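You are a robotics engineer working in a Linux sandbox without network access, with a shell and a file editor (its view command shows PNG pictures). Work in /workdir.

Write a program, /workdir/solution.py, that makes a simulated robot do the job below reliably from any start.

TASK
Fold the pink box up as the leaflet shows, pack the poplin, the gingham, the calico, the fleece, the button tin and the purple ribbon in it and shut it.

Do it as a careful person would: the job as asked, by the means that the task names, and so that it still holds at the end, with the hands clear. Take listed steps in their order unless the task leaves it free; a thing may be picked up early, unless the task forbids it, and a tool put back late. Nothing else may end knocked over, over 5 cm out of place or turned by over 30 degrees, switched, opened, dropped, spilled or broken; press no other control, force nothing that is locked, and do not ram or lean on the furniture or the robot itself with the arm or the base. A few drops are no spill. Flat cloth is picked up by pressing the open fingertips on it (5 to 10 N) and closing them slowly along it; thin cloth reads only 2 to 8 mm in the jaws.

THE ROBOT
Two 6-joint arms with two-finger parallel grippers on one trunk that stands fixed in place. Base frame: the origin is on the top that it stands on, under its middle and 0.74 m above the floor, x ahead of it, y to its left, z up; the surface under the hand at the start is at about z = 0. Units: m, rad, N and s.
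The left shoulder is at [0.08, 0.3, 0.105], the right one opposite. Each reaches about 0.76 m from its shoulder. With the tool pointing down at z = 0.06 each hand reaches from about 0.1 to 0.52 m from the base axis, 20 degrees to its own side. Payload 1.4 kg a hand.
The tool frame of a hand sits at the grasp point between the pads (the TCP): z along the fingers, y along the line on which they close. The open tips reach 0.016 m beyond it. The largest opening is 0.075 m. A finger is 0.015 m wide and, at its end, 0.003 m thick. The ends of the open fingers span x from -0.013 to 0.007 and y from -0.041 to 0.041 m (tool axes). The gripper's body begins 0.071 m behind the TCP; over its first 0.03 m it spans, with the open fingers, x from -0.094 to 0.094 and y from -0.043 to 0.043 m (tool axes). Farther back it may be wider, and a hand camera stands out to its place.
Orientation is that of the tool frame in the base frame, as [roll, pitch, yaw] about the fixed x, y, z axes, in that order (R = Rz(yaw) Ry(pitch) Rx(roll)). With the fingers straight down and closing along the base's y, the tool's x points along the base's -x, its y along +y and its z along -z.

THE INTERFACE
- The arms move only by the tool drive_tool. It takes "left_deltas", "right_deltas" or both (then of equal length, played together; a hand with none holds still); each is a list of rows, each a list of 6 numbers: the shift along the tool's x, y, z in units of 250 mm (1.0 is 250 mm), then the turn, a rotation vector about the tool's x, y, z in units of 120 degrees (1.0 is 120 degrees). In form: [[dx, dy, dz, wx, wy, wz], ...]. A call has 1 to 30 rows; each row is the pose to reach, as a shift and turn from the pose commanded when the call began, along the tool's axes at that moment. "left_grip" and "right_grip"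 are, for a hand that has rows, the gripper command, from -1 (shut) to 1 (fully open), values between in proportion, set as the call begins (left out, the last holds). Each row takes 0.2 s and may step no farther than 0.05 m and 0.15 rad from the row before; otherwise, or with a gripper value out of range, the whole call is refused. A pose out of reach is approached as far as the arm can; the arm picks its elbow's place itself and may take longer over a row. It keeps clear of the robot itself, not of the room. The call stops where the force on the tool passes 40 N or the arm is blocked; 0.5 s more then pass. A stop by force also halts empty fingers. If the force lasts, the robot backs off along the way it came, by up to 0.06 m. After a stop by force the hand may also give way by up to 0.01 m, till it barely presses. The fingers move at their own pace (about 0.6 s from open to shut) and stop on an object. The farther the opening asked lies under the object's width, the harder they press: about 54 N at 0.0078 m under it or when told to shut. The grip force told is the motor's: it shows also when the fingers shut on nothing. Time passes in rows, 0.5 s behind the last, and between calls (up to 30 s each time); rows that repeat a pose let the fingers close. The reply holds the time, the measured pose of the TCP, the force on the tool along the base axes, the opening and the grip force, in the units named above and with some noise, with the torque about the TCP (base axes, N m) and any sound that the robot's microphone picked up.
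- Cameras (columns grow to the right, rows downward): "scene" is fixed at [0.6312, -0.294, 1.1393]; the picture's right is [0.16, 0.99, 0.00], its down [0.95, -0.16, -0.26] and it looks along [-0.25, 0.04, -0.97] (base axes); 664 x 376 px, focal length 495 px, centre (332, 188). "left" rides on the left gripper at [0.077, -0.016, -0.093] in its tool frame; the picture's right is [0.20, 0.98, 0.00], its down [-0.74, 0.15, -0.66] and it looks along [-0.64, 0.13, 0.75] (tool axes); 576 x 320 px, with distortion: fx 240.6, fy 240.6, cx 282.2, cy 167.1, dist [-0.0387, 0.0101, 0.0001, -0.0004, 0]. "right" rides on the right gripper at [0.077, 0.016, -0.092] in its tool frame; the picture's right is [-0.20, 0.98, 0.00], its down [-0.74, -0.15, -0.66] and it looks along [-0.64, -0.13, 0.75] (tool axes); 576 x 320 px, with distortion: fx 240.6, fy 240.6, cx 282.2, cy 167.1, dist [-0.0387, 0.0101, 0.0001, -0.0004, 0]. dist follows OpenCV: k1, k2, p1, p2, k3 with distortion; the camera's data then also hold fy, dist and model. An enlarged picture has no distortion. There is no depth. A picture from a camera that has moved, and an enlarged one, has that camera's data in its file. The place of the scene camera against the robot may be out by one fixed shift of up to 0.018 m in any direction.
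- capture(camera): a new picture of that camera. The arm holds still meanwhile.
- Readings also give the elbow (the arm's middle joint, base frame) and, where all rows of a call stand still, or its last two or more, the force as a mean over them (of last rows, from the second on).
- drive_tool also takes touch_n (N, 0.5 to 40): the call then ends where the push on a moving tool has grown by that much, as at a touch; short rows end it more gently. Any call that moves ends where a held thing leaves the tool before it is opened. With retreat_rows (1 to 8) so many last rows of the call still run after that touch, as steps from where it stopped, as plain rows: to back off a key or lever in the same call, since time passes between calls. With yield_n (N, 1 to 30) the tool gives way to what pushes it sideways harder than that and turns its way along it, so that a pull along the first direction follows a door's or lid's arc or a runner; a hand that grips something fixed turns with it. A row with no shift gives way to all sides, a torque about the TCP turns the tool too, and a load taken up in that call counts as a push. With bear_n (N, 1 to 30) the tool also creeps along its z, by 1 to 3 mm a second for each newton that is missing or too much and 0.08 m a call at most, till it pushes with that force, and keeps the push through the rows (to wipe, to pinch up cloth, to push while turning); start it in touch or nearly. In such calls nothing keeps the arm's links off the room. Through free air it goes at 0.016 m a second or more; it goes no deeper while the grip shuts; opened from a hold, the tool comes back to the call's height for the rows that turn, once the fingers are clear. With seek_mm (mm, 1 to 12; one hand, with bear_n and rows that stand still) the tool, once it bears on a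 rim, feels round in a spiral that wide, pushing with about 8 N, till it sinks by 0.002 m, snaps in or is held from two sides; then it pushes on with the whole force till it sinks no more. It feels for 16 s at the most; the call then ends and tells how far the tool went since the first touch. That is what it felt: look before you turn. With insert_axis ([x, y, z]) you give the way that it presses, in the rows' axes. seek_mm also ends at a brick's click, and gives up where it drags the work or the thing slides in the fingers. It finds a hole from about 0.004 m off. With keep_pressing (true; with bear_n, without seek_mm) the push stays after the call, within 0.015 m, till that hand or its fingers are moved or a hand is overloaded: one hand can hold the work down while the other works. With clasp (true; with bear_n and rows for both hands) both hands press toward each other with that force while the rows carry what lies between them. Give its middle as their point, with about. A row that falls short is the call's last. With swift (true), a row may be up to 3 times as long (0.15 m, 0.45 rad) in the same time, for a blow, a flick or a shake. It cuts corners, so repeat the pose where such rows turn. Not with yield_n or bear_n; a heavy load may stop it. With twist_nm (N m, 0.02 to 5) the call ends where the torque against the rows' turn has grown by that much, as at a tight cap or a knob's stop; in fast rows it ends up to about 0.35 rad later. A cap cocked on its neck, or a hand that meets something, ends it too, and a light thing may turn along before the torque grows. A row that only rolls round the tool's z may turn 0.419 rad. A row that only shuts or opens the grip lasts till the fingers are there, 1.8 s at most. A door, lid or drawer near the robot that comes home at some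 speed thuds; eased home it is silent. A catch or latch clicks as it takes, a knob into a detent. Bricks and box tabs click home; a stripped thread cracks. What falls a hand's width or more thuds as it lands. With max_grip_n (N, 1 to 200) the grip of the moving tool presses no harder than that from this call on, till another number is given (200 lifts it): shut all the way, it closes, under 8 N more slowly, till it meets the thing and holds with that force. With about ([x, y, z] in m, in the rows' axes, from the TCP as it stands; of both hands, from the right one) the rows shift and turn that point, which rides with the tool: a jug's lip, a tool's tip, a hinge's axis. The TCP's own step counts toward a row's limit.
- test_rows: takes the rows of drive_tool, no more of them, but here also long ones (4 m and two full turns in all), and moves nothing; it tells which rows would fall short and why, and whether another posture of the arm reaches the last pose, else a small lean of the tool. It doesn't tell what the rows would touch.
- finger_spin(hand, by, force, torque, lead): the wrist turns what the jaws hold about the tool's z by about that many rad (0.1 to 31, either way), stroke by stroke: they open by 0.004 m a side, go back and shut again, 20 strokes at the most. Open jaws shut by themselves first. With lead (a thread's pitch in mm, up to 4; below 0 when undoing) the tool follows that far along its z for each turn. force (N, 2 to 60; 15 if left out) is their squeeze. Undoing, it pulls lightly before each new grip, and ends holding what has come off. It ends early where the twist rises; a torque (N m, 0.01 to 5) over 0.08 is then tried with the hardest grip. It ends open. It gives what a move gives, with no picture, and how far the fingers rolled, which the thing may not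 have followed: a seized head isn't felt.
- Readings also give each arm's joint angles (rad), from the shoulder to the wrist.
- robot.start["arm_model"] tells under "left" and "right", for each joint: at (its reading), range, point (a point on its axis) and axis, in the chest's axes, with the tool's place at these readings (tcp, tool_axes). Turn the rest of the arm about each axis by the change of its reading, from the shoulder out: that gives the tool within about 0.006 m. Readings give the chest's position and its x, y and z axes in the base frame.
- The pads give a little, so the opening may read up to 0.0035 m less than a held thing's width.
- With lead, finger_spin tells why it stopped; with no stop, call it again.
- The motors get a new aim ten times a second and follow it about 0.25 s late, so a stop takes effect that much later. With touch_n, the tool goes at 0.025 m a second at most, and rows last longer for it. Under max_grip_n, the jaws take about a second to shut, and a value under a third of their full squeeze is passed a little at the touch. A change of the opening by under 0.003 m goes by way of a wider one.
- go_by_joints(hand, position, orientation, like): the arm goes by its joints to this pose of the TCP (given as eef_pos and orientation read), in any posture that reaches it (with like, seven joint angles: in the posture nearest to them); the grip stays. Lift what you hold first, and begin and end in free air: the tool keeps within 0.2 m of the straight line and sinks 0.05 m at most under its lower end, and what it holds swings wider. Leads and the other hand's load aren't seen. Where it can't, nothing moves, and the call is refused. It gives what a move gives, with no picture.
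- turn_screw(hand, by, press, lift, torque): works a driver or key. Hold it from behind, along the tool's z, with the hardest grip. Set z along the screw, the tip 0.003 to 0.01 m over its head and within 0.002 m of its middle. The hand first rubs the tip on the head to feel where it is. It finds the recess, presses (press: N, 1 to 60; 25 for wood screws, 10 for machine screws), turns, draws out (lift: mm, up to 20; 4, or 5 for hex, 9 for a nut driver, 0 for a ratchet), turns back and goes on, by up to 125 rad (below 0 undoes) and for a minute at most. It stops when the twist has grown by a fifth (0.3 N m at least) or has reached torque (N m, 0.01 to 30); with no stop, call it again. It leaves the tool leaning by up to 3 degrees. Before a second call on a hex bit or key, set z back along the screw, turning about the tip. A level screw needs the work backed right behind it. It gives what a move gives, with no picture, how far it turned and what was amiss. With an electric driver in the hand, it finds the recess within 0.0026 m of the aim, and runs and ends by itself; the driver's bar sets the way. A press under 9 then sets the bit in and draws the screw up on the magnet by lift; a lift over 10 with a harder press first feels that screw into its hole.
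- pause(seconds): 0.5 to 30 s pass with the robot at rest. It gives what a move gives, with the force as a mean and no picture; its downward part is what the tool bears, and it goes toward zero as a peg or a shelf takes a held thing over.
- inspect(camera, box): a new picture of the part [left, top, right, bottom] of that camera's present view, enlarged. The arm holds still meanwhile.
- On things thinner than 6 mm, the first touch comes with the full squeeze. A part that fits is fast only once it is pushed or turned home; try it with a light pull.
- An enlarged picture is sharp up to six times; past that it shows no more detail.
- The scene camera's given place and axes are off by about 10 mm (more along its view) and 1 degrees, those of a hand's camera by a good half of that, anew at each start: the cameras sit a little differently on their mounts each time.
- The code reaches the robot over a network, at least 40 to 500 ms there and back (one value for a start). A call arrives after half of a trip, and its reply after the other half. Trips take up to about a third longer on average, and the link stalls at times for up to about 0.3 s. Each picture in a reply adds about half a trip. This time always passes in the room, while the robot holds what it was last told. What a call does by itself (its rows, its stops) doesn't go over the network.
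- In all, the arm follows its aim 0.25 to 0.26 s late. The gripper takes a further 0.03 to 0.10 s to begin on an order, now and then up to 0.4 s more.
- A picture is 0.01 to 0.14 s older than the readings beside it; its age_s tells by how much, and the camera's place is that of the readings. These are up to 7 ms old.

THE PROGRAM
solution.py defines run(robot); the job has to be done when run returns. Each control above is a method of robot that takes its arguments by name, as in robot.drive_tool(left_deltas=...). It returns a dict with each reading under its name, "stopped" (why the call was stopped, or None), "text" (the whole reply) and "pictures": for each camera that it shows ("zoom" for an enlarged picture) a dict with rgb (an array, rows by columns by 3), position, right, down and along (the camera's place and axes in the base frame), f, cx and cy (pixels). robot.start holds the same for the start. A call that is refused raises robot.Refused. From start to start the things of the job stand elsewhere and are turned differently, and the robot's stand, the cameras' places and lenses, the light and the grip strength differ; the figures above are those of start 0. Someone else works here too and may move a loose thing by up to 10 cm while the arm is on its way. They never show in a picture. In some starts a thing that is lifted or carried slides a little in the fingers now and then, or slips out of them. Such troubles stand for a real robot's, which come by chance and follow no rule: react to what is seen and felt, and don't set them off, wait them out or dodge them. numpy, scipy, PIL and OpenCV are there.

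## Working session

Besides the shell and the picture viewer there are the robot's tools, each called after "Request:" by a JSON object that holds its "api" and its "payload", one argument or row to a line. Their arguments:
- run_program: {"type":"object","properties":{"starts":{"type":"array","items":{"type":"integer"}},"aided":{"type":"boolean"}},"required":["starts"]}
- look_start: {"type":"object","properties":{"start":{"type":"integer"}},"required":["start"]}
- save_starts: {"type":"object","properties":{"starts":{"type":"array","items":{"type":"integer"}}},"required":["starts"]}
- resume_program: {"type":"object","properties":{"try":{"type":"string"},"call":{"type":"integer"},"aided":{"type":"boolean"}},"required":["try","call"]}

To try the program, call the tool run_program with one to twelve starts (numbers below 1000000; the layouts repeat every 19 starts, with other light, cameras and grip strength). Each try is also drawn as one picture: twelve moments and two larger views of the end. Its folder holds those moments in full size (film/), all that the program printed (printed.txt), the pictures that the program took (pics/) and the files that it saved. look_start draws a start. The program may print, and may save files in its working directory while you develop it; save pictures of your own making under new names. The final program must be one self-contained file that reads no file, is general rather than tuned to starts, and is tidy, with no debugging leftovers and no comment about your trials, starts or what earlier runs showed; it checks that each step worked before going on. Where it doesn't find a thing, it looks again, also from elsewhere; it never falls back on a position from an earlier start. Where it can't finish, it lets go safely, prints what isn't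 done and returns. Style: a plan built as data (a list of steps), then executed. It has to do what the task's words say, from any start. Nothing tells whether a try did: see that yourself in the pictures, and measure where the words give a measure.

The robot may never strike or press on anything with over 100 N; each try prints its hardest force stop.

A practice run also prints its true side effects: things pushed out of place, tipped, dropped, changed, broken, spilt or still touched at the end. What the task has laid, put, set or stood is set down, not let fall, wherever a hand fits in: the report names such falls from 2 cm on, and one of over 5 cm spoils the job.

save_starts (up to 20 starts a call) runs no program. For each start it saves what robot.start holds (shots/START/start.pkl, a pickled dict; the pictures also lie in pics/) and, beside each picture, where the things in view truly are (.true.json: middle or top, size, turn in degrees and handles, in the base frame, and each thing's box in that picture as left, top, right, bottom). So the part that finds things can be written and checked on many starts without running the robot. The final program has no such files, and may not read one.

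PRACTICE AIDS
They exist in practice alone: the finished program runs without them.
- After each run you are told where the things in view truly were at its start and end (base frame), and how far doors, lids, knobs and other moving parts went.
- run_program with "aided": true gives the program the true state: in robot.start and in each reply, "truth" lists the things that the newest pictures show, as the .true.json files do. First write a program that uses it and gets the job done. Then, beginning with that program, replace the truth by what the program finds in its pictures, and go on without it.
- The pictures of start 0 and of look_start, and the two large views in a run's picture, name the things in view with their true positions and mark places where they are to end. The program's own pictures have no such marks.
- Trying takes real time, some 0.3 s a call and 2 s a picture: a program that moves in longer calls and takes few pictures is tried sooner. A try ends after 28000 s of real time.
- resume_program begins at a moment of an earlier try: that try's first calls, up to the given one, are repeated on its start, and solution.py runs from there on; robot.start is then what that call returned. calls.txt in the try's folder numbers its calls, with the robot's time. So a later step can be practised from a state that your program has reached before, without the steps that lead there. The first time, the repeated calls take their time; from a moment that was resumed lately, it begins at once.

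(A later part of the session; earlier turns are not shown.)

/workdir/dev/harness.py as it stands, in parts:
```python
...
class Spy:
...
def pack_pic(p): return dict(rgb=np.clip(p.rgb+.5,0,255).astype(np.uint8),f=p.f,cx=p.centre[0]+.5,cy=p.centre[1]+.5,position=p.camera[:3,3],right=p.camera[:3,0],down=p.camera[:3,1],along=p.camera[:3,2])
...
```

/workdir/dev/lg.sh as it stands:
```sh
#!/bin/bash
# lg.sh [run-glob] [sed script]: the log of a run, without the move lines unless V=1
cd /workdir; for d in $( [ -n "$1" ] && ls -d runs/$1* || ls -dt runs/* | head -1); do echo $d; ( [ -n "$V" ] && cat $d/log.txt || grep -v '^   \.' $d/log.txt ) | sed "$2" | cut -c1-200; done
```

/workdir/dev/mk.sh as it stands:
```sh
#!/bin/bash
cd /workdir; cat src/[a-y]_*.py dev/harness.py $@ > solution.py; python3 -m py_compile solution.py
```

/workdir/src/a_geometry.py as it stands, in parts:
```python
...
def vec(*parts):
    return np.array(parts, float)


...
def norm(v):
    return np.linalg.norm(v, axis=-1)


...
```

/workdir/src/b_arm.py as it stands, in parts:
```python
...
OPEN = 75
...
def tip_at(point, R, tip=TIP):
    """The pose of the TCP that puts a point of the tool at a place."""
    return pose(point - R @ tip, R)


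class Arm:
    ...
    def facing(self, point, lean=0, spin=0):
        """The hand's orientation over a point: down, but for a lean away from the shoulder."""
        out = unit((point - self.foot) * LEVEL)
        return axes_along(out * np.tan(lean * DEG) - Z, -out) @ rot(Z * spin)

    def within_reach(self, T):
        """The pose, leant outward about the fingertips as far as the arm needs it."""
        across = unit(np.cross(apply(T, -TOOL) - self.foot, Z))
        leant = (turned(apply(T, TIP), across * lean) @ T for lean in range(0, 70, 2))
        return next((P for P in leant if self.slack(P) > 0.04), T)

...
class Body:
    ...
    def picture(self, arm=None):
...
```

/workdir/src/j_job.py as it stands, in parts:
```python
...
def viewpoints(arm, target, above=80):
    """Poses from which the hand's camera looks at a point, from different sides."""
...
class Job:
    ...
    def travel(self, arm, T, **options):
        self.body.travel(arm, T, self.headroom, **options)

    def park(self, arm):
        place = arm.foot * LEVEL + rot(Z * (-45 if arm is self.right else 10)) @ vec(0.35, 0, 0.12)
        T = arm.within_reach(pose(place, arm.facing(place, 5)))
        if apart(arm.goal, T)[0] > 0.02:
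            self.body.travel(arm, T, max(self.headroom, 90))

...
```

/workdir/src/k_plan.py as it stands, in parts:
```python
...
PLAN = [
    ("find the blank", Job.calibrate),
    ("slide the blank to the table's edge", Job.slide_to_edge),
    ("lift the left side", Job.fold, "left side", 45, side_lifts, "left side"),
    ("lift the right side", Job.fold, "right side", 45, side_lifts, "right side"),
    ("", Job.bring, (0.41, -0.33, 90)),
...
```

```bash
cd /workdir && cat > /tmp/survey.py <<'EOF'
def survey(j):
    b=j.body; out=[]; N=['poplin','gingham','calico','fleece','button tin','purple ribbon']
    j.park(j.right); out.append(('scene',pack_pic(b.picture())))
    c=np.mean([Spy.truth[n]['centre'] for n in N if n in Spy.truth],0)
    for arm in b.arms:
        for T in itertools.islice(viewpoints(arm,c),2): j.travel(arm,T,gap=OPEN); out.append((arm.side,pack_pic(b.picture(arm))))
        p=min((vec(*Spy.truth[n]['centre']) for n in N),key=lambda p:norm(p-arm.foot))
        j.travel(arm,arm.within_reach(tip_at(p+Z*.035,arm.facing(p))),gap=62); out.append((arm.side+' near',pack_pic(b.picture(arm))))
        j.park(arm)
    pickle.dump((out,Spy.truth,j.box.T),open('survey.pkl','wb'))
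PLAN[1:]=[('survey',survey),PLAN[1]]
EOF
dev/mk.sh /tmp/survey.py
```

```text
(no output)
```

Request:
{"api": "run_program", "payload": {
  "starts": [6,8,9,11,12,17],
  "aided": true
}}

```text
start 6: the program ran to its end; ended at 442 s after 267 calls; force stops 0; side effects: none; picture: runs/078_start6/film.png
truly, at the start (base frame, m): pink box middle [0.216, -0.185, 0.002], turned 174.0 degrees; poplin middle [0.204, 0.159, 0.016], turned 40.0 degrees; pink box inside top [0.216, -0.186, 0.003], turned 174.0 degrees; gingham middle [0.294, 0.226, 0.016], turned 35.0 degrees; calico middle [0.251, 0.097, 0.016], turned 34.0 degrees; fleece middle [0.341, 0.164, 0.016], turned 39.0 degrees; button tin middle [0.303, 0.038, 0.017], turned 37.0 degrees; purple ribbon middle [0.383, 0.099, 0.017], turned 37.0 degrees; pink box left back ear middle [0.327, -0.288, 0.002], turned to 0.0 degrees (shut 90.0, open 0.0); pink box left side middle [0.337, -0.198, 0.002], turned to 0.0 degrees (shut 90.0, open 0.0); pink box left lid wing middle [0.308, -0.376, 0.002], turned to 0.0 degrees (shut 90.0, open 0.0); goods board middle [0.296, 0.131, 0.004], turned 37.0 degrees; pink box back wall middle [0.206, -0.276, 0.002], turned to -0.0 degrees (shut 90.0, open 0.0); pink box left front ear middle [0.346, -0.106, 0.002], turned to 0.0 degrees (shut 90.0, open 0.0); pink box lid middle [0.197, -0.361, 0.002], turned to 0.0 degrees (shut 90.0, open 0.0); pink box lid flap middle [0.188, -0.442, 0.002], turned to 0.0 degrees (shut 90.0, open 0.0)
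truly, at the end (base frame, m): pink box middle [0.479, -0.328, 0.002], turned 95.0 degrees; poplin middle [0.204, 0.159, 0.016], turned 40.0 degrees; pink box inside top [0.478, -0.328, 0.003], turned 95.0 degrees; gingham middle [0.294, 0.226, 0.016], turned 35.0 degrees; calico middle [0.251, 0.097, 0.016], turned 34.0 degrees; fleece middle [0.341, 0.164, 0.016], turned 39.0 degrees; button tin middle [0.303, 0.038, 0.017], turned 37.0 degrees; purple ribbon middle [0.383, 0.099, 0.017], turned 37.0 degrees; pink box back wall middle [0.388, -0.336, 0.002], turned to -0.1 degrees (shut 90.0, open 0.0); pink box lid middle [0.303, -0.343, 0.002], turned to 0.1 degrees (shut 90.0, open 0.0); pink box right back ear middle [0.379, -0.215, 0.002], turned to 0.0 degrees (shut 90.0, open 0.0); pink box right lid wing middle [0.291, -0.232, 0.002], turned to 0.0 degrees (shut 90.0, open 0.0); pink box left back ear middle [0.399, -0.456, 0.002], turned to 0.1 degrees (shut 90.0, open 0.0); pink box right side middle [0.469, -0.207, 0.002], turned to 0.0 degrees (shut 90.0, open 0.0); pink box left lid wing middle [0.31, -0.454, 0.002], turned to 0.0 degrees (shut 90.0, open 0.0); pink box lid flap middle [0.221, -0.35, 0.002], turned to 0.3 degrees (shut 90.0, open 0.0)
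truly, parts that move: pink box left back ear turns from 90 (shut) to 0 (open) degrees: 0 at the start, 0 to 0.1 on the way, 0.1 at the end; pink box left side turns from 90 (shut) to 0 (open) degrees: 0 at the start, 0 to 0.1 on the way, 0.1 at the end; pink box left lid wing turns from 90 (shut) to 0 (open) degrees: 0 at the start, -0.1 to 0.2 on the way, 0 at the end; pink box back wall turns from 90 (shut) to 0 (open) degrees: -0 at the start, -0.1 to -0 on the way, -0.1 at the end; pink box left front ear turns from 90 (shut) to 0 (open) degrees: 0 at the start, 0 to 0 on the way, 0 at the end; pink box lid turns from 90 (shut) to 0 (open) degrees: 0 at the start, 0 to 0.1 on the way, 0.1 at the end; pink box lid flap turns from 90 (shut) to 0 (open) degrees: 0 at the start, 0 to 0.3 on the way, 0.3 at the end; pink box right lid wing turns from 90 (shut) to 0 (open) degrees: 0 at the start, 0 to 0 on the way, 0 at the end

start 8: the program ran to its end; ended at 301 s after 174 calls; force stops 0; side effects: none; picture: runs/078_start8/film.png
truly, at the start (base frame, m): pink box middle [0.258, -0.328, 0.002], turned -157.0 degrees; poplin middle [0.27, 0.071, 0.016], turned 113.0 degrees; pink box inside top [0.259, -0.329, 0.003], turned -157.0 degrees; gingham middle [0.232, 0.177, 0.016], turned 108.0 degrees; calico middle [0.343, 0.098, 0.016], turned 107.0 degrees; fleece middle [0.305, 0.204, 0.016], turned 112.0 degrees; button tin middle [0.414, 0.13, 0.017], turned 110.0 degrees; purple ribbon middle [0.38, 0.224, 0.017], turned 110.0 degrees; pink box left side middle [0.369, -0.28, 0.002], turned to 0.0 degrees (shut 90.0, open 0.0); pink box left back ear middle [0.405, -0.363, 0.002], turned to 0.0 degrees (shut 90.0, open 0.0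); pink box left front ear middle [0.333, -0.195, 0.002], turned to 0.0 degrees (shut 90.0, open 0.0); pink box back wall middle [0.294, -0.412, 0.002], turned to -0.0 degrees (shut 90.0, open 0.0); pink box left lid wing middle [0.432, -0.449, 0.002], turned to 0.0 degrees (shut 90.0, open 0.0); goods board middle [0.324, 0.151, 0.004], turned 110.0 degrees; pink box front wall middle [0.222, -0.244, 0.002], turned to -0.0 degrees (shut 90.0, open 0.0); pink box wall top middle [0.213, -0.223, 0.002], turned to -0.0 degrees (shut 90.0, open 0.0)
truly, at the end (base frame, m): pink box middle [0.485, -0.316, 0.002], turned 95.0 degrees; poplin middle [0.27, 0.071, 0.016], turned 113.0 degrees; pink box inside top [0.483, -0.316, 0.003], turned 95.0 degrees; gingham middle [0.232, 0.177, 0.016], turned 108.0 degrees; calico middle [0.343, 0.098, 0.016], turned 107.0 degrees; fleece middle [0.305, 0.204, 0.016], turned 112.0 degrees; button tin middle [0.414, 0.13, 0.017], turned 110.0 degrees; purple ribbon middle [0.38, 0.224, 0.017], turned 110.0 degrees; pink box back wall middle [0.394, -0.324, 0.002], turned to -0.1 degrees (shut 90.0, open 0.0); pink box lid middle [0.308, -0.331, 0.002], turned to 0.0 degrees (shut 90.0, open 0.0); pink box right back ear middle [0.384, -0.203, 0.002], turned to 0.0 degrees (shut 90.0, open 0.0); pink box right lid wing middle [0.296, -0.22, 0.002], turned to 0.2 degrees (shut 90.0, open 0.0); pink box left back ear middle [0.405, -0.444, 0.002], turned to 0.1 degrees (shut 90.0, open 0.0); pink box right side middle [0.474, -0.195, 0.002], turned to 0.1 degrees (shut 90.0, open 0.0); pink box left lid wing middle [0.316, -0.442, 0.002], turned to 0.0 degrees (shut 90.0, open 0.0); pink box lid flap middle [0.227, -0.338, 0.002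], turned to 0.2 degrees (shut 90.0, open 0.0)
truly, parts that move: pink box left side turns from 90 (shut) to 0 (open) degrees: 0 at the start, 0 to 0.1 on the way, 0.1 at the end; pink box left back ear turns from 90 (shut) to 0 (open) degrees: 0 at the start, 0 to 0.1 on the way, 0.1 at the end; pink box left front ear turns from 90 (shut) to 0 (open) degrees: 0 at the start, 0 to 0 on the way, 0 at the end; pink box back wall turns from 90 (shut) to 0 (open) degrees: -0 at the start, -0.1 to -0 on the way, -0.1 at the end; pink box left lid wing turns from 90 (shut) to 0 (open) degrees: 0 at the start, 0 to 0.1 on the way, 0 at the end; pink box front wall turns from 90 (shut) to 0 (open) degrees: -0 at the start, -0 to -0 on the way, 0 at the end; pink box wall top turns from 90 (shut) to 0 (open) degrees: -0 at the start, -0 to -0 on the way, -0 at the end; pink box lid turns from 90 (shut) to 0 (open) degrees: 0 at the start, 0 to 0 on the way, 0 at the end

start 9: the program ran to its end; ended at 399 s after 234 calls; force stops 0; side effects: none; picture: runs/078_start9/film.png
truly, at the start (base frame, m): pink box middle [0.255, -0.36, 0.002], turned 170.0 degrees; poplin middle [0.14, 0.035, 0.016], turned 10.0 degrees; gingham middle [0.251, 0.047, 0.016], turned 5.0 degrees; calico middle [0.149, -0.042, 0.016], turned 4.0 degrees; fleece middle [0.261, -0.03, 0.016], turned 9.0 degrees; button tin middle [0.165, -0.119, 0.017], turned 7.0 degrees; purple ribbon middle [0.264, -0.107, 0.017], turned 7.0 degrees; pink box left front ear middle [0.39, -0.29, 0.002], turned to 0.0 degrees (shut 90.0, open 0.0); pink box left side middle [0.375, -0.381, 0.002], turned to 0.0 degrees (shut 90.0, open 0.0); pink box front wall middle [0.271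, -0.27, 0.002], turned to -0.0 degrees (shut 90.0, open 0.0); pink box wall top middle [0.275, -0.247, 0.002], turned to -0.0 degrees (shut 90.0, open 0.0); pink box inner wall middle [0.278, -0.225, 0.002], turned to 0.0 degrees (shut 90.0, open 0.0); pink box left back ear middle [0.359, -0.47, 0.002], turned to 0.0 degrees (shut 90.0, open 0.0); pink box back wall middle [0.24, -0.45, 0.002], turned to -0.0 degrees (shut 90.0, open 0.0); pink box right front ear middle [0.152, -0.248, 0.002], turned to 0.0 degrees (shut 90.0, open 0.0); pink box right side middle [0.136, -0.339, 0.002], turned to 0.0 degrees (shut 90.0, open 0.0)
truly, at the end (base frame, m): pink box middle [0.484, -0.321, 0.002], turned 93.0 degrees; poplin middle [0.138, 0.04, 0.016], turned 13.0 degrees; pink box inside top [0.482, -0.321, 0.003], turned 93.0 degrees; gingham middle [0.249, 0.057, 0.016], turned 7.0 degrees; calico middle [0.151, -0.037, 0.016], turned 7.0 degrees; fleece middle [0.261, -0.02, 0.016], turned 11.0 degrees; button tin middle [0.17, -0.113, 0.017], turned 9.0 degrees; purple ribbon middle [0.268, -0.097, 0.017], turned 9.0 degrees; pink box back wall middle [0.392, -0.325, 0.002], turned to -0.1 degrees (shut 90.0, open 0.0); pink box lid middle [0.306, -0.329, 0.002], turned to 0.1 degrees (shut 90.0, open 0.0); pink box right back ear middle [0.388, -0.204, 0.002], turned to 0.0 degrees (shut 90.0, open 0.0); pink box right lid wing middle [0.299, -0.218, 0.002], turned to 0.4 degrees (shut 90.0, open 0.0); pink box left back ear middle [0.399, -0.446, 0.002], turned to 0.1 degrees (shut 90.0, open 0.0); pink box left lid wing middle [0.309, -0.441, 0.002], turned to -0.0 degrees (shut 90.0, open 0.0); pink box right side middle [0.478, -0.2, 0.002], turned to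 0.1 degrees (shut 90.0, open 0.0); pink box lid flap middle [0.225, -0.333, 0.002], turned to 0.4 degrees (shut 90.0, open 0.0)
truly, parts that move: pink box left front ear turns from 90 (shut) to 0 (open) degrees: 0 at the start, 0 to 0.1 on the way, 0.1 at the end; pink box left side turns from 90 (shut) to 0 (open) degrees: 0 at the start, 0 to 0.1 on the way, 0.1 at the end; pink box front wall turns from 90 (shut) to 0 (open) degrees: -0 at the start, -0 to -0 on the way, 0 at the end; pink box wall top turns from 90 (shut) to 0 (open) degrees: -0 at the start, -0 to -0 on the way, -0 at the end; pink box inner wall turns from 90 (shut) to 0 (open) degrees: 0 at the start, 0 to 0 on the way, -0 at the end; pink box left back ear turns from 90 (shut) to 0 (open) degrees: 0 at the start, 0 to 0.1 on the way, 0.1 at the end; pink box back wall turns from 90 (shut) to 0 (open) degrees: -0 at the start, -0.1 to -0 on the way, -0.1 at the end; pink box right front ear turns from 90 (shut) to 0 (open) degrees: 0 at the start, 0 to 0.5 on the way, 0.5 at the end

start 11: the program ran to its end; ended at 178 s after 100 calls; force stops 0; side effects: none; picture: runs/078_start11/film.png
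truly, at the start (base frame, m): pink box middle [0.315, -0.271, 0.002], turned 99.0 degrees; poplin middle [0.289, -0.027, 0.016], turned 138.0 degrees; gingham middle [0.211, 0.054, 0.016], turned 133.0 degrees; calico middle [0.345, 0.028, 0.016], turned 132.0 degrees; fleece middle [0.267, 0.109, 0.016], turned 137.0 degrees; button tin middle [0.396, 0.087, 0.017], turned 135.0 degrees; purple ribbon middle [0.326, 0.158, 0.017], turned 135.0 degrees; pink box front wall middle [0.405, -0.257, 0.002], turned to -0.0 degrees (shut 90.0, open 0.0); pink box wall top middle [0.427, -0.253, 0.002], turned to -0.0 degrees (shut 90.0, open 0.0); pink box inner wall middle [0.449, -0.25, 0.002], turned to 0.0 degrees (shut 90.0, open 0.0); pink box left front ear middle [0.425, -0.376, 0.002], turned to 0.0 degrees (shut 90.0, open 0.0); pink box left side middle [0.333, -0.39, 0.002], turned to 0.0 degrees (shut 90.0, open 0.0); pink box right front ear middle [0.387, -0.137, 0.002], turned to 0.0 degrees (shut 90.0, open 0.0); pink box back wall middle [0.224, -0.285, 0.002], turned to -0.0 degrees (shut 90.0, open 0.0); pink box right side middle [0.296, -0.151, 0.002], turned to 0.0 degrees (shut 90.0, open 0.0); pink box left back ear middle [0.244, -0.404, 0.002], turned to 0.0 degrees (shut 90.0, open 0.0)
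truly, at the end (base frame, m): pink box middle [0.315, -0.271, 0.002], turned 99.0 degrees; poplin middle [0.289, -0.027, 0.016], turned 138.0 degrees; pink box inside top [0.313, -0.271, 0.003], turned 99.0 degrees; gingham middle [0.211, 0.054, 0.016], turned 133.0 degrees; calico middle [0.345, 0.028, 0.016], turned 132.0 degrees; fleece middle [0.267, 0.109, 0.016], turned 137.0 degrees; button tin middle [0.396, 0.087, 0.017], turned 135.0 degrees; purple ribbon middle [0.326, 0.158, 0.017], turned 135.0 degrees; pink box left back ear middle [0.244, -0.404, 0.002], turned to 0.0 degrees (shut 90.0, open 0.0); pink box left side middle [0.333, -0.39, 0.002], turned to 0.0 degrees (shut 90.0, open 0.0); pink box left front ear middle [0.425, -0.376, 0.002], turned to 0.0 degrees (shut 90.0, open 0.0); pink box left lid wing middle [0.154, -0.409, 0.002], turned to 0.0 degrees (shut 90.0, open 0.0); pink box back wall middle [0.224, -0.285, 0.002], turned to -0.0 degrees (shut 90.0, open 0.0); leaflet middle [0.028, -0.675, 0.133], turned 105.0 degrees; pink box lid middle [0.139, -0.298, 0.002], turned to 0.0 degrees (shut 90.0, open 0.0); goods board middle [0.305, 0.068, 0.004], turned 135.0 degrees
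truly, parts that move: pink box front wall turns from 90 (shut) to 0 (open) degrees: -0 at the start, -0 to -0 on the way, -0 at the end; pink box wall top turns from 90 (shut) to 0 (open) degrees: -0 at the start, -0 to -0 on the way, -0 at the end; pink box inner wall turns from 90 (shut) to 0 (open) degrees: 0 at the start, 0 to 0 on the way, 0 at the end; pink box left front ear turns from 90 (shut) to 0 (open) degrees: 0 at the start, 0 to 0 on the way, 0 at the end; pink box left side turns from 90 (shut) to 0 (open) degrees: 0 at the start, 0 to 0 on the way, 0 at the end; pink box right front ear turns from 90 (shut) to 0 (open) degrees: 0 at the start, 0 to 0 on the way, 0 at the end; pink box back wall turns from 90 (shut) to 0 (open) degrees: -0 at the start, -0 to -0 on the way, -0 at the end; pink box right side turns from 90 (shut) to 0 (open) degrees: 0 at the start, 0 to 0 on the way, 0 at the end

start 12: the program ran to its end; ended at 278 s after 150 calls; force stops 0; side effects: none; picture: runs/078_start12/film.png
truly, at the start (base frame, m): pink box middle [0.339, -0.307, 0.002], turned 81.0 degrees; poplin middle [0.307, -0.052, 0.016], turned -152.0 degrees; pink box inside top [0.337, -0.307, 0.003], turned 81.0 degrees; gingham middle [0.205, -0.098, 0.016], turned -157.0 degrees; calico middle [0.275, 0.018, 0.016], turned -158.0 degrees; fleece middle [0.173, -0.027, 0.016], turned -153.0 degrees; button tin middle [0.237, 0.087, 0.017], turned -155.0 degrees; purple ribbon middle [0.146, 0.045, 0.017], turned -155.0 degrees; pink box front wall middle [0.429, -0.322, 0.002], turned to -0.0 degrees (shut 90.0, open 0.0); pink box wall top middle [0.452, -0.325, 0.002], turned to -0.0 degrees (shut 90.0, open 0.0); pink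 box inner wall middle [0.474, -0.329, 0.002], turned to 0.0 degrees (shut 90.0, open 0.0); pink box right front ear middle [0.45, -0.203, 0.002], turned to 0.0 degrees (shut 90.0, open 0.0); pink box right side middle [0.359, -0.187, 0.002], turned to 0.0 degrees (shut 90.0, open 0.0); pink box left front ear middle [0.411, -0.441, 0.002], turned to 0.0 degrees (shut 90.0, open 0.0); pink box back wall middle [0.249, -0.292, 0.002], turned to -0.0 degrees (shut 90.0, open 0.0); pink box left side middle [0.32, -0.427, 0.002], turned to 0.0 degrees (shut 90.0, open 0.0)
truly, at the end (base frame, m): pink box middle [0.535, -0.332, 0.002], turned 89.0 degrees; poplin middle [0.307, -0.052, 0.016], turned -152.0 degrees; pink box inside top [0.534, -0.332, 0.003], turned 89.0 degrees; gingham middle [0.205, -0.098, 0.016], turned -157.0 degrees; calico middle [0.275, 0.018, 0.016], turned -158.0 degrees; fleece middle [0.173, -0.027, 0.016], turned -153.0 degrees; button tin middle [0.237, 0.087, 0.017], turned -155.0 degrees; purple ribbon middle [0.146, 0.045, 0.017], turned -155.0 degrees; pink box back wall middle [0.444, -0.33, 0.002], turned to -0.1 degrees (shut 90.0, open 0.0); pink box lid middle [0.358, -0.328, 0.002], turned to 0.1 degrees (shut 90.0, open 0.0); pink box right back ear middle [0.447, -0.209, 0.002], turned to 0.6 degrees (shut 90.0, open 0.0); pink box left back ear middle [0.442, -0.45, 0.002], turned to 0.5 degrees (shut 90.0, open 0.0); pink box right lid wing middle [0.358, -0.216, 0.002], turned to 0.2 degrees (shut 90.0, open 0.0); pink box left lid wing middle [0.353, -0.439, 0.002], turned to -0.0 degrees (shut 90.0, open 0.0); pink box right side middle [0.538, -0.21, 0.002], turned to 0.0 degrees (shut 90.0, open 0.0); pink box lid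 flap middle [0.277, -0.326, 0.002], turned to 0.4 degrees (shut 90.0, open 0.0)
truly, parts that move: pink box front wall turns from 90 (shut) to 0 (open) degrees: -0 at the start, -0 to -0 on the way, 0 at the end; pink box wall top turns from 90 (shut) to 0 (open) degrees: -0 at the start, -0 to -0 on the way, -0 at the end; pink box inner wall turns from 90 (shut) to 0 (open) degrees: 0 at the start, 0 to 0 on the way, 0 at the end; pink box right front ear turns from 90 (shut) to 0 (open) degrees: 0 at the start, 0 to 0 on the way, 0 at the end; pink box right side turns from 90 (shut) to 0 (open) degrees: 0 at the start, 0 to 0 on the way, 0 at the end; pink box left front ear turns from 90 (shut) to 0 (open) degrees: 0 at the start, 0 to 0 on the way, 0 at the end; pink box back wall turns from 90 (shut) to 0 (open) degrees: -0 at the start, -0.1 to -0 on the way, -0.1 at the end; pink box left side turns from 90 (shut) to 0 (open) degrees: 0 at the start, 0 to 0.1 on the way, 0.1 at the end

start 17: the program ran to its end; ended at 248 s after 138 calls; force stops 0; side effects: none; picture: runs/078_start17/film.png
truly, at the start (base frame, m): pink box middle [0.283, -0.278, 0.002], turned 77.0 degrees; poplin middle [0.399, 0.056, 0.016], turned -117.0 degrees; pink box inside top [0.281, -0.277, 0.003], turned 77.0 degrees; gingham middle [0.341, -0.04, 0.016], turned -122.0 degrees; calico middle [0.331, 0.095, 0.016], turned -123.0 degrees; fleece middle [0.274, -0.001, 0.016], turned -118.0 degrees; button tin middle [0.261, 0.129, 0.017], turned -120.0 degrees; purple ribbon middle [0.21, 0.043, 0.017], turned -120.0 degrees; pink box wall top middle [0.394, -0.304, 0.002], turned to -0.0 degrees (shut 90.0, open 0.0); pink box inner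 wall middle [0.416, -0.309, 0.002], turned to 0.0 degrees (shut 90.0, open 0.0); pink box front wall middle [0.372, -0.298, 0.002], turned to -0.0 degrees (shut 90.0, open 0.0); pink box right front ear middle [0.4, -0.181, 0.002], turned to 0.0 degrees (shut 90.0, open 0.0); pink box left front ear middle [0.346, -0.416, 0.002], turned to 0.0 degrees (shut 90.0, open 0.0); pink box right side middle [0.31, -0.16, 0.002], turned to 0.0 degrees (shut 90.0, open 0.0); pink box left side middle [0.256, -0.396, 0.002], turned to 0.0 degrees (shut 90.0, open 0.0); pink box back wall middle [0.194, -0.257, 0.002], turned to -0.0 degrees (shut 90.0, open 0.0)
truly, at the end (base frame, m): pink box middle [0.484, -0.334, 0.002], turned 90.0 degrees; poplin middle [0.399, 0.056, 0.016], turned -117.0 degrees; pink box inside top [0.482, -0.334, 0.003], turned 90.0 degrees; gingham middle [0.341, -0.04, 0.016], turned -122.0 degrees; calico middle [0.331, 0.095, 0.016], turned -123.0 degrees; fleece middle [0.274, -0.001, 0.016], turned -118.0 degrees; button tin middle [0.261, 0.129, 0.017], turned -120.0 degrees; purple ribbon middle [0.21, 0.043, 0.017], turned -120.0 degrees; pink box back wall middle [0.392, -0.334, 0.002], turned to -0.1 degrees (shut 90.0, open 0.0); pink box lid middle [0.306, -0.334, 0.002], turned to 0.1 degrees (shut 90.0, open 0.0); pink box right back ear middle [0.393, -0.213, 0.002], turned to 1.1 degrees (shut 90.0, open 0.0); pink box left back ear middle [0.393, -0.455, 0.002], turned to 0.2 degrees (shut 90.0, open 0.0); pink box right lid wing middle [0.304, -0.223, 0.002], turned to 0.1 degrees (shut 90.0, open 0.0); pink box left lid wing middle [0.304, -0.446, 0.002], turned to 0.0 degrees (shut 90.0, open 0.0); pink box right side middle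 [0.483, -0.213, 0.002], turned to 0.0 degrees (shut 90.0, open 0.0); pink box left side middle [0.484, -0.455, 0.002], turned to 0.0 degrees (shut 90.0, open 0.0)
truly, parts that move: pink box wall top turns from 90 (shut) to 0 (open) degrees: -0 at the start, -0 to -0 on the way, 0 at the end; pink box inner wall turns from 90 (shut) to 0 (open) degrees: 0 at the start, 0 to 0 on the way, -0 at the end; pink box front wall turns from 90 (shut) to 0 (open) degrees: -0 at the start, -0.1 to -0 on the way, -0.1 at the end; pink box right front ear turns from 90 (shut) to 0 (open) degrees: 0 at the start, 0 to 0 on the way, 0 at the end; pink box left front ear turns from 90 (shut) to 0 (open) degrees: 0 at the start, 0 to 0 on the way, 0 at the end; pink box right side turns from 90 (shut) to 0 (open) degrees: 0 at the start, 0 to 0 on the way, 0 at the end; pink box left side turns from 90 (shut) to 0 (open) degrees: 0 at the start, 0 to 0 on the way, 0 at the end; pink box back wall turns from 90 (shut) to 0 (open) degrees: -0 at the start, -0.1 to -0 on the way, -0.1 at the end
```

```bash
cd /workdir; dev/lg.sh 078 '/chk/d;/ way/d;/ fit [0-9][0-9]\? /d;s/\[.*\] rms/rms/;s/|.*//'
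```

```text
runs/078_start11
 cal right 12 rms 0.73
 cal left 9 rms 0.70
 edge 0.538
== 0 find the blank call 77 t 129.2
== 1 survey call 100 t 177.7
FAILED 100 easiest the work is out of the right arm's reach
Trace easiest:812 < easiest:1440 < slide_to_edge:1196 < carry_out:1367 <run_path>.Failed: the work is out of the right arm's reach
runs/078_start12
 cal right 12 rms 0.84
 cal left 9 rms 0.91
 edge 0.534
== 0 find the blank call 77 t 130.3
== 1 survey call 100 t 180.3
 fit 113 0.93 d1/0.9 E[467 -392 59.1] 
 fit 125 0.90 d2/0.0 E[447 -363 80.0] 
 fit 137 0.92 d4/0.1 E[523 -339 91.9] 
 fit 149 0.92 d1/0.0 E[534 -329 90.0] 
== 2 slide the blank to the table's edge call 150 t 278.0
runs/078_start17
 cal right 11 rms 0.90
 cal left 7 rms 4.99
 edge 0.494
== 0 find the blank call 77 t 127.6
== 1 survey call 100 t 175.5
 fit 113 0.72 d1/0.4 E[440 -391 63.6] 
 fit 125 0.72 d2/0.0 E[444 -357 82.0] 
 fit 137 0.73 d2/0.9 E[488 -341 89.1] 
== 2 slide the blank to the table's edge call 138 t 247.9
runs/078_start6
 cal right 12 rms 0.92
 cal left 9 rms 0.86
 edge 0.494
== 0 find the blank call 76 t 113.8
== 1 survey call 99 t 159.0
 fit 111 0.80 d1/0.1 E[276 -251 146.1] 
 fit 123 0.80 d0/0.4 E[303 -265 132.4] 
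 fit 135 0.85 d3/0.2 E[320 -260 128.2] 
 fit 147 0.85 d3/0.7 E[334 -263 123.3] 
 fit 159 0.85 d2/0.2 E[345 -266 119.8] 
 fit 171 0.84 d4/0.7 E[355 -269 117.3] 
 fit 183 0.85 d4/0.8 E[360 -272 114.8] 
 fit 195 0.87 d2/0.3 E[432 -269 110.3] 
 fit 207 0.86 d1/0.7 E[464 -289 102.7] 
 fit 219 0.86 d1/0.5 E[473 -300 100.5] 
 fit 231 0.86 d1/0.0 E[477 -305 98.0] 
 fit 243 0.85 d2/0.1 E[484 -312 95.9] 
 fit 255 0.86 d3/0.7 E[483 -313 95.3] 
 fit 267 0.86 d1/1.0 E[485 -318 95.0] 
FAILED 267 slide_to_edge the blank does not follow the fingertips
Trace slide_to_edge:1203 < carry_out:1367 <run_path>.Failed: the blank does not follow the fingertips
runs/078_start8
 cal right 10 rms 0.63
 cal left 8 rms 0.89
 edge 0.490
== 0 find the blank call 78 t 140.2
== 1 survey call 101 t 183.1
 fit 113 0.89 d1/0.8 E[290 -344 166.8] 
 fit 125 0.93 d0/0.8 E[332 -324 130.8] 
 fit 137 0.92 d2/0.4 E[382 -293 106.4] 
 fit 149 0.93 d3/1.6 E[430 -283 107.6] 
 fit 161 0.91 d3/0.3 E[472 -304 97.7] 
 fit 173 0.87 d3/0.2 E[484 -320 93.8] 
== 2 slide the blank to the table's edge call 174 t 301.1
runs/078_start9
 cal right 11 rms 1.33
 cal left 9 rms 0.85
 edge 0.482
== 0 find the blank call 75 t 125.6
== 1 survey call 100 t 179.3
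 fit 112 0.80 d4/0.7 E[277 -329 152.7] 
 fit 125 0.82 d2/0.1 E[296 -296 137.9] 
 fit 137 0.78 d3/0.7 E[346 -269 120.7] 
 fit 149 0.77 d3/1.0 E[358 -271 117.0] 
 fit 161 0.78 d4/0.3 E[372 -277 111.7] 
 fit 173 0.73 d1/0.7 E[422 -270 109.3] 
 fit 185 0.70 d1/1.0 E[458 -293 101.0] 
 fit 197 0.68 d2/0.2 E[465 -304 98.2] 
 fit 209 0.69 d1/0.7 E[469 -309 97.3] 
 fit 221 0.68 d1/0.4 E[470 -312 95.6] 
 fit 233 0.67 d1/0.2 E[475 -314 94.2] 
== 2 slide the blank to the table's edge call 234 t 399.0
```

```bash
cd /workdir && python3 - <<'EOF'
import cv2,glob,numpy as np
ims=[cv2.imread(glob.glob(f'runs/078_start{s}/map_*.png')[0])[20:230] for s in (6,8,9,11,12,17)]
cv2.imwrite('pics/a.png',np.vstack([np.hstack(ims[:3]),np.hstack(ims[3:])]))
EOF
V=1 dev/lg.sh 078_start6 '1,/== 1/d;/chk/d;/ fit/d;/tip (.* 4[0-9]) lag/d;s/slide_to_edge//' | head -24
```

```text
runs/078_start6
  way slides right 2 0.44
   . 104  r tip (-49 303 1) lag (-13 -10 9) F (-1 -2 6) gap 75.0 T[271 -261 146.0 0]
  way slides right 2 0.32
   . 116  r tip (-72 181 2) lag (-16 8 7) F (2 4 7) gap 74.8 T[298 -275 132.0 0]
  way slides right 2 0.30
   . 128  r tip (-79 153 2) lag (-8 6 7) F (0 3 7) gap 74.8 T[315 -269 128.0 0]
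  way slides right 2 0.29
   . 140  r tip (-83 166 2) lag (-4 6 7) F (-0 3 8) gap 74.8 T[329 -272 123.0 0]
  way slides right 2 0.29
   . 152  r tip (-86 169 2) lag (-1 6 7) F (-1 3 6) gap 74.8 T[339 -275 120.0 0]
  way slides right 2 0.27
   . 164  r tip (-90 169 2) lag (-0 5 7) F (-0 3 6) gap 74.8 T[349 -278 117.0 0]
  way slides right 2 0.28
   . 176  r tip (-89 175 2) lag (0 6 7) F (-1 4 6) gap 74.8 T[354 -281 115.0 0]
  way slides right 2 0.35
   . 188  r tip (-136 110 -0) lag (10 21 7) F (1 7 7) gap 74.4 T[426 -279 110.0 0]
  way slides right 2 0.48
   . 200  r tip (-123 173 1) lag (8 12 8) F (0 2 6) gap 75.0 T[458 -298 103.0 0]
  way slides right 2 0.47
   . 212  r tip (-118 183 1) lag (12 12 8) F (-2 1 7) gap 75.0 T[467 -310 100.0 0]
  way slides right 2 0.47
   . 224  r tip (-100 187 1) lag (-13 -10 9) F (-3 -1 7) gap 75.0 T[471 -314 98.0 0]
  way slides right 2 0.47
```

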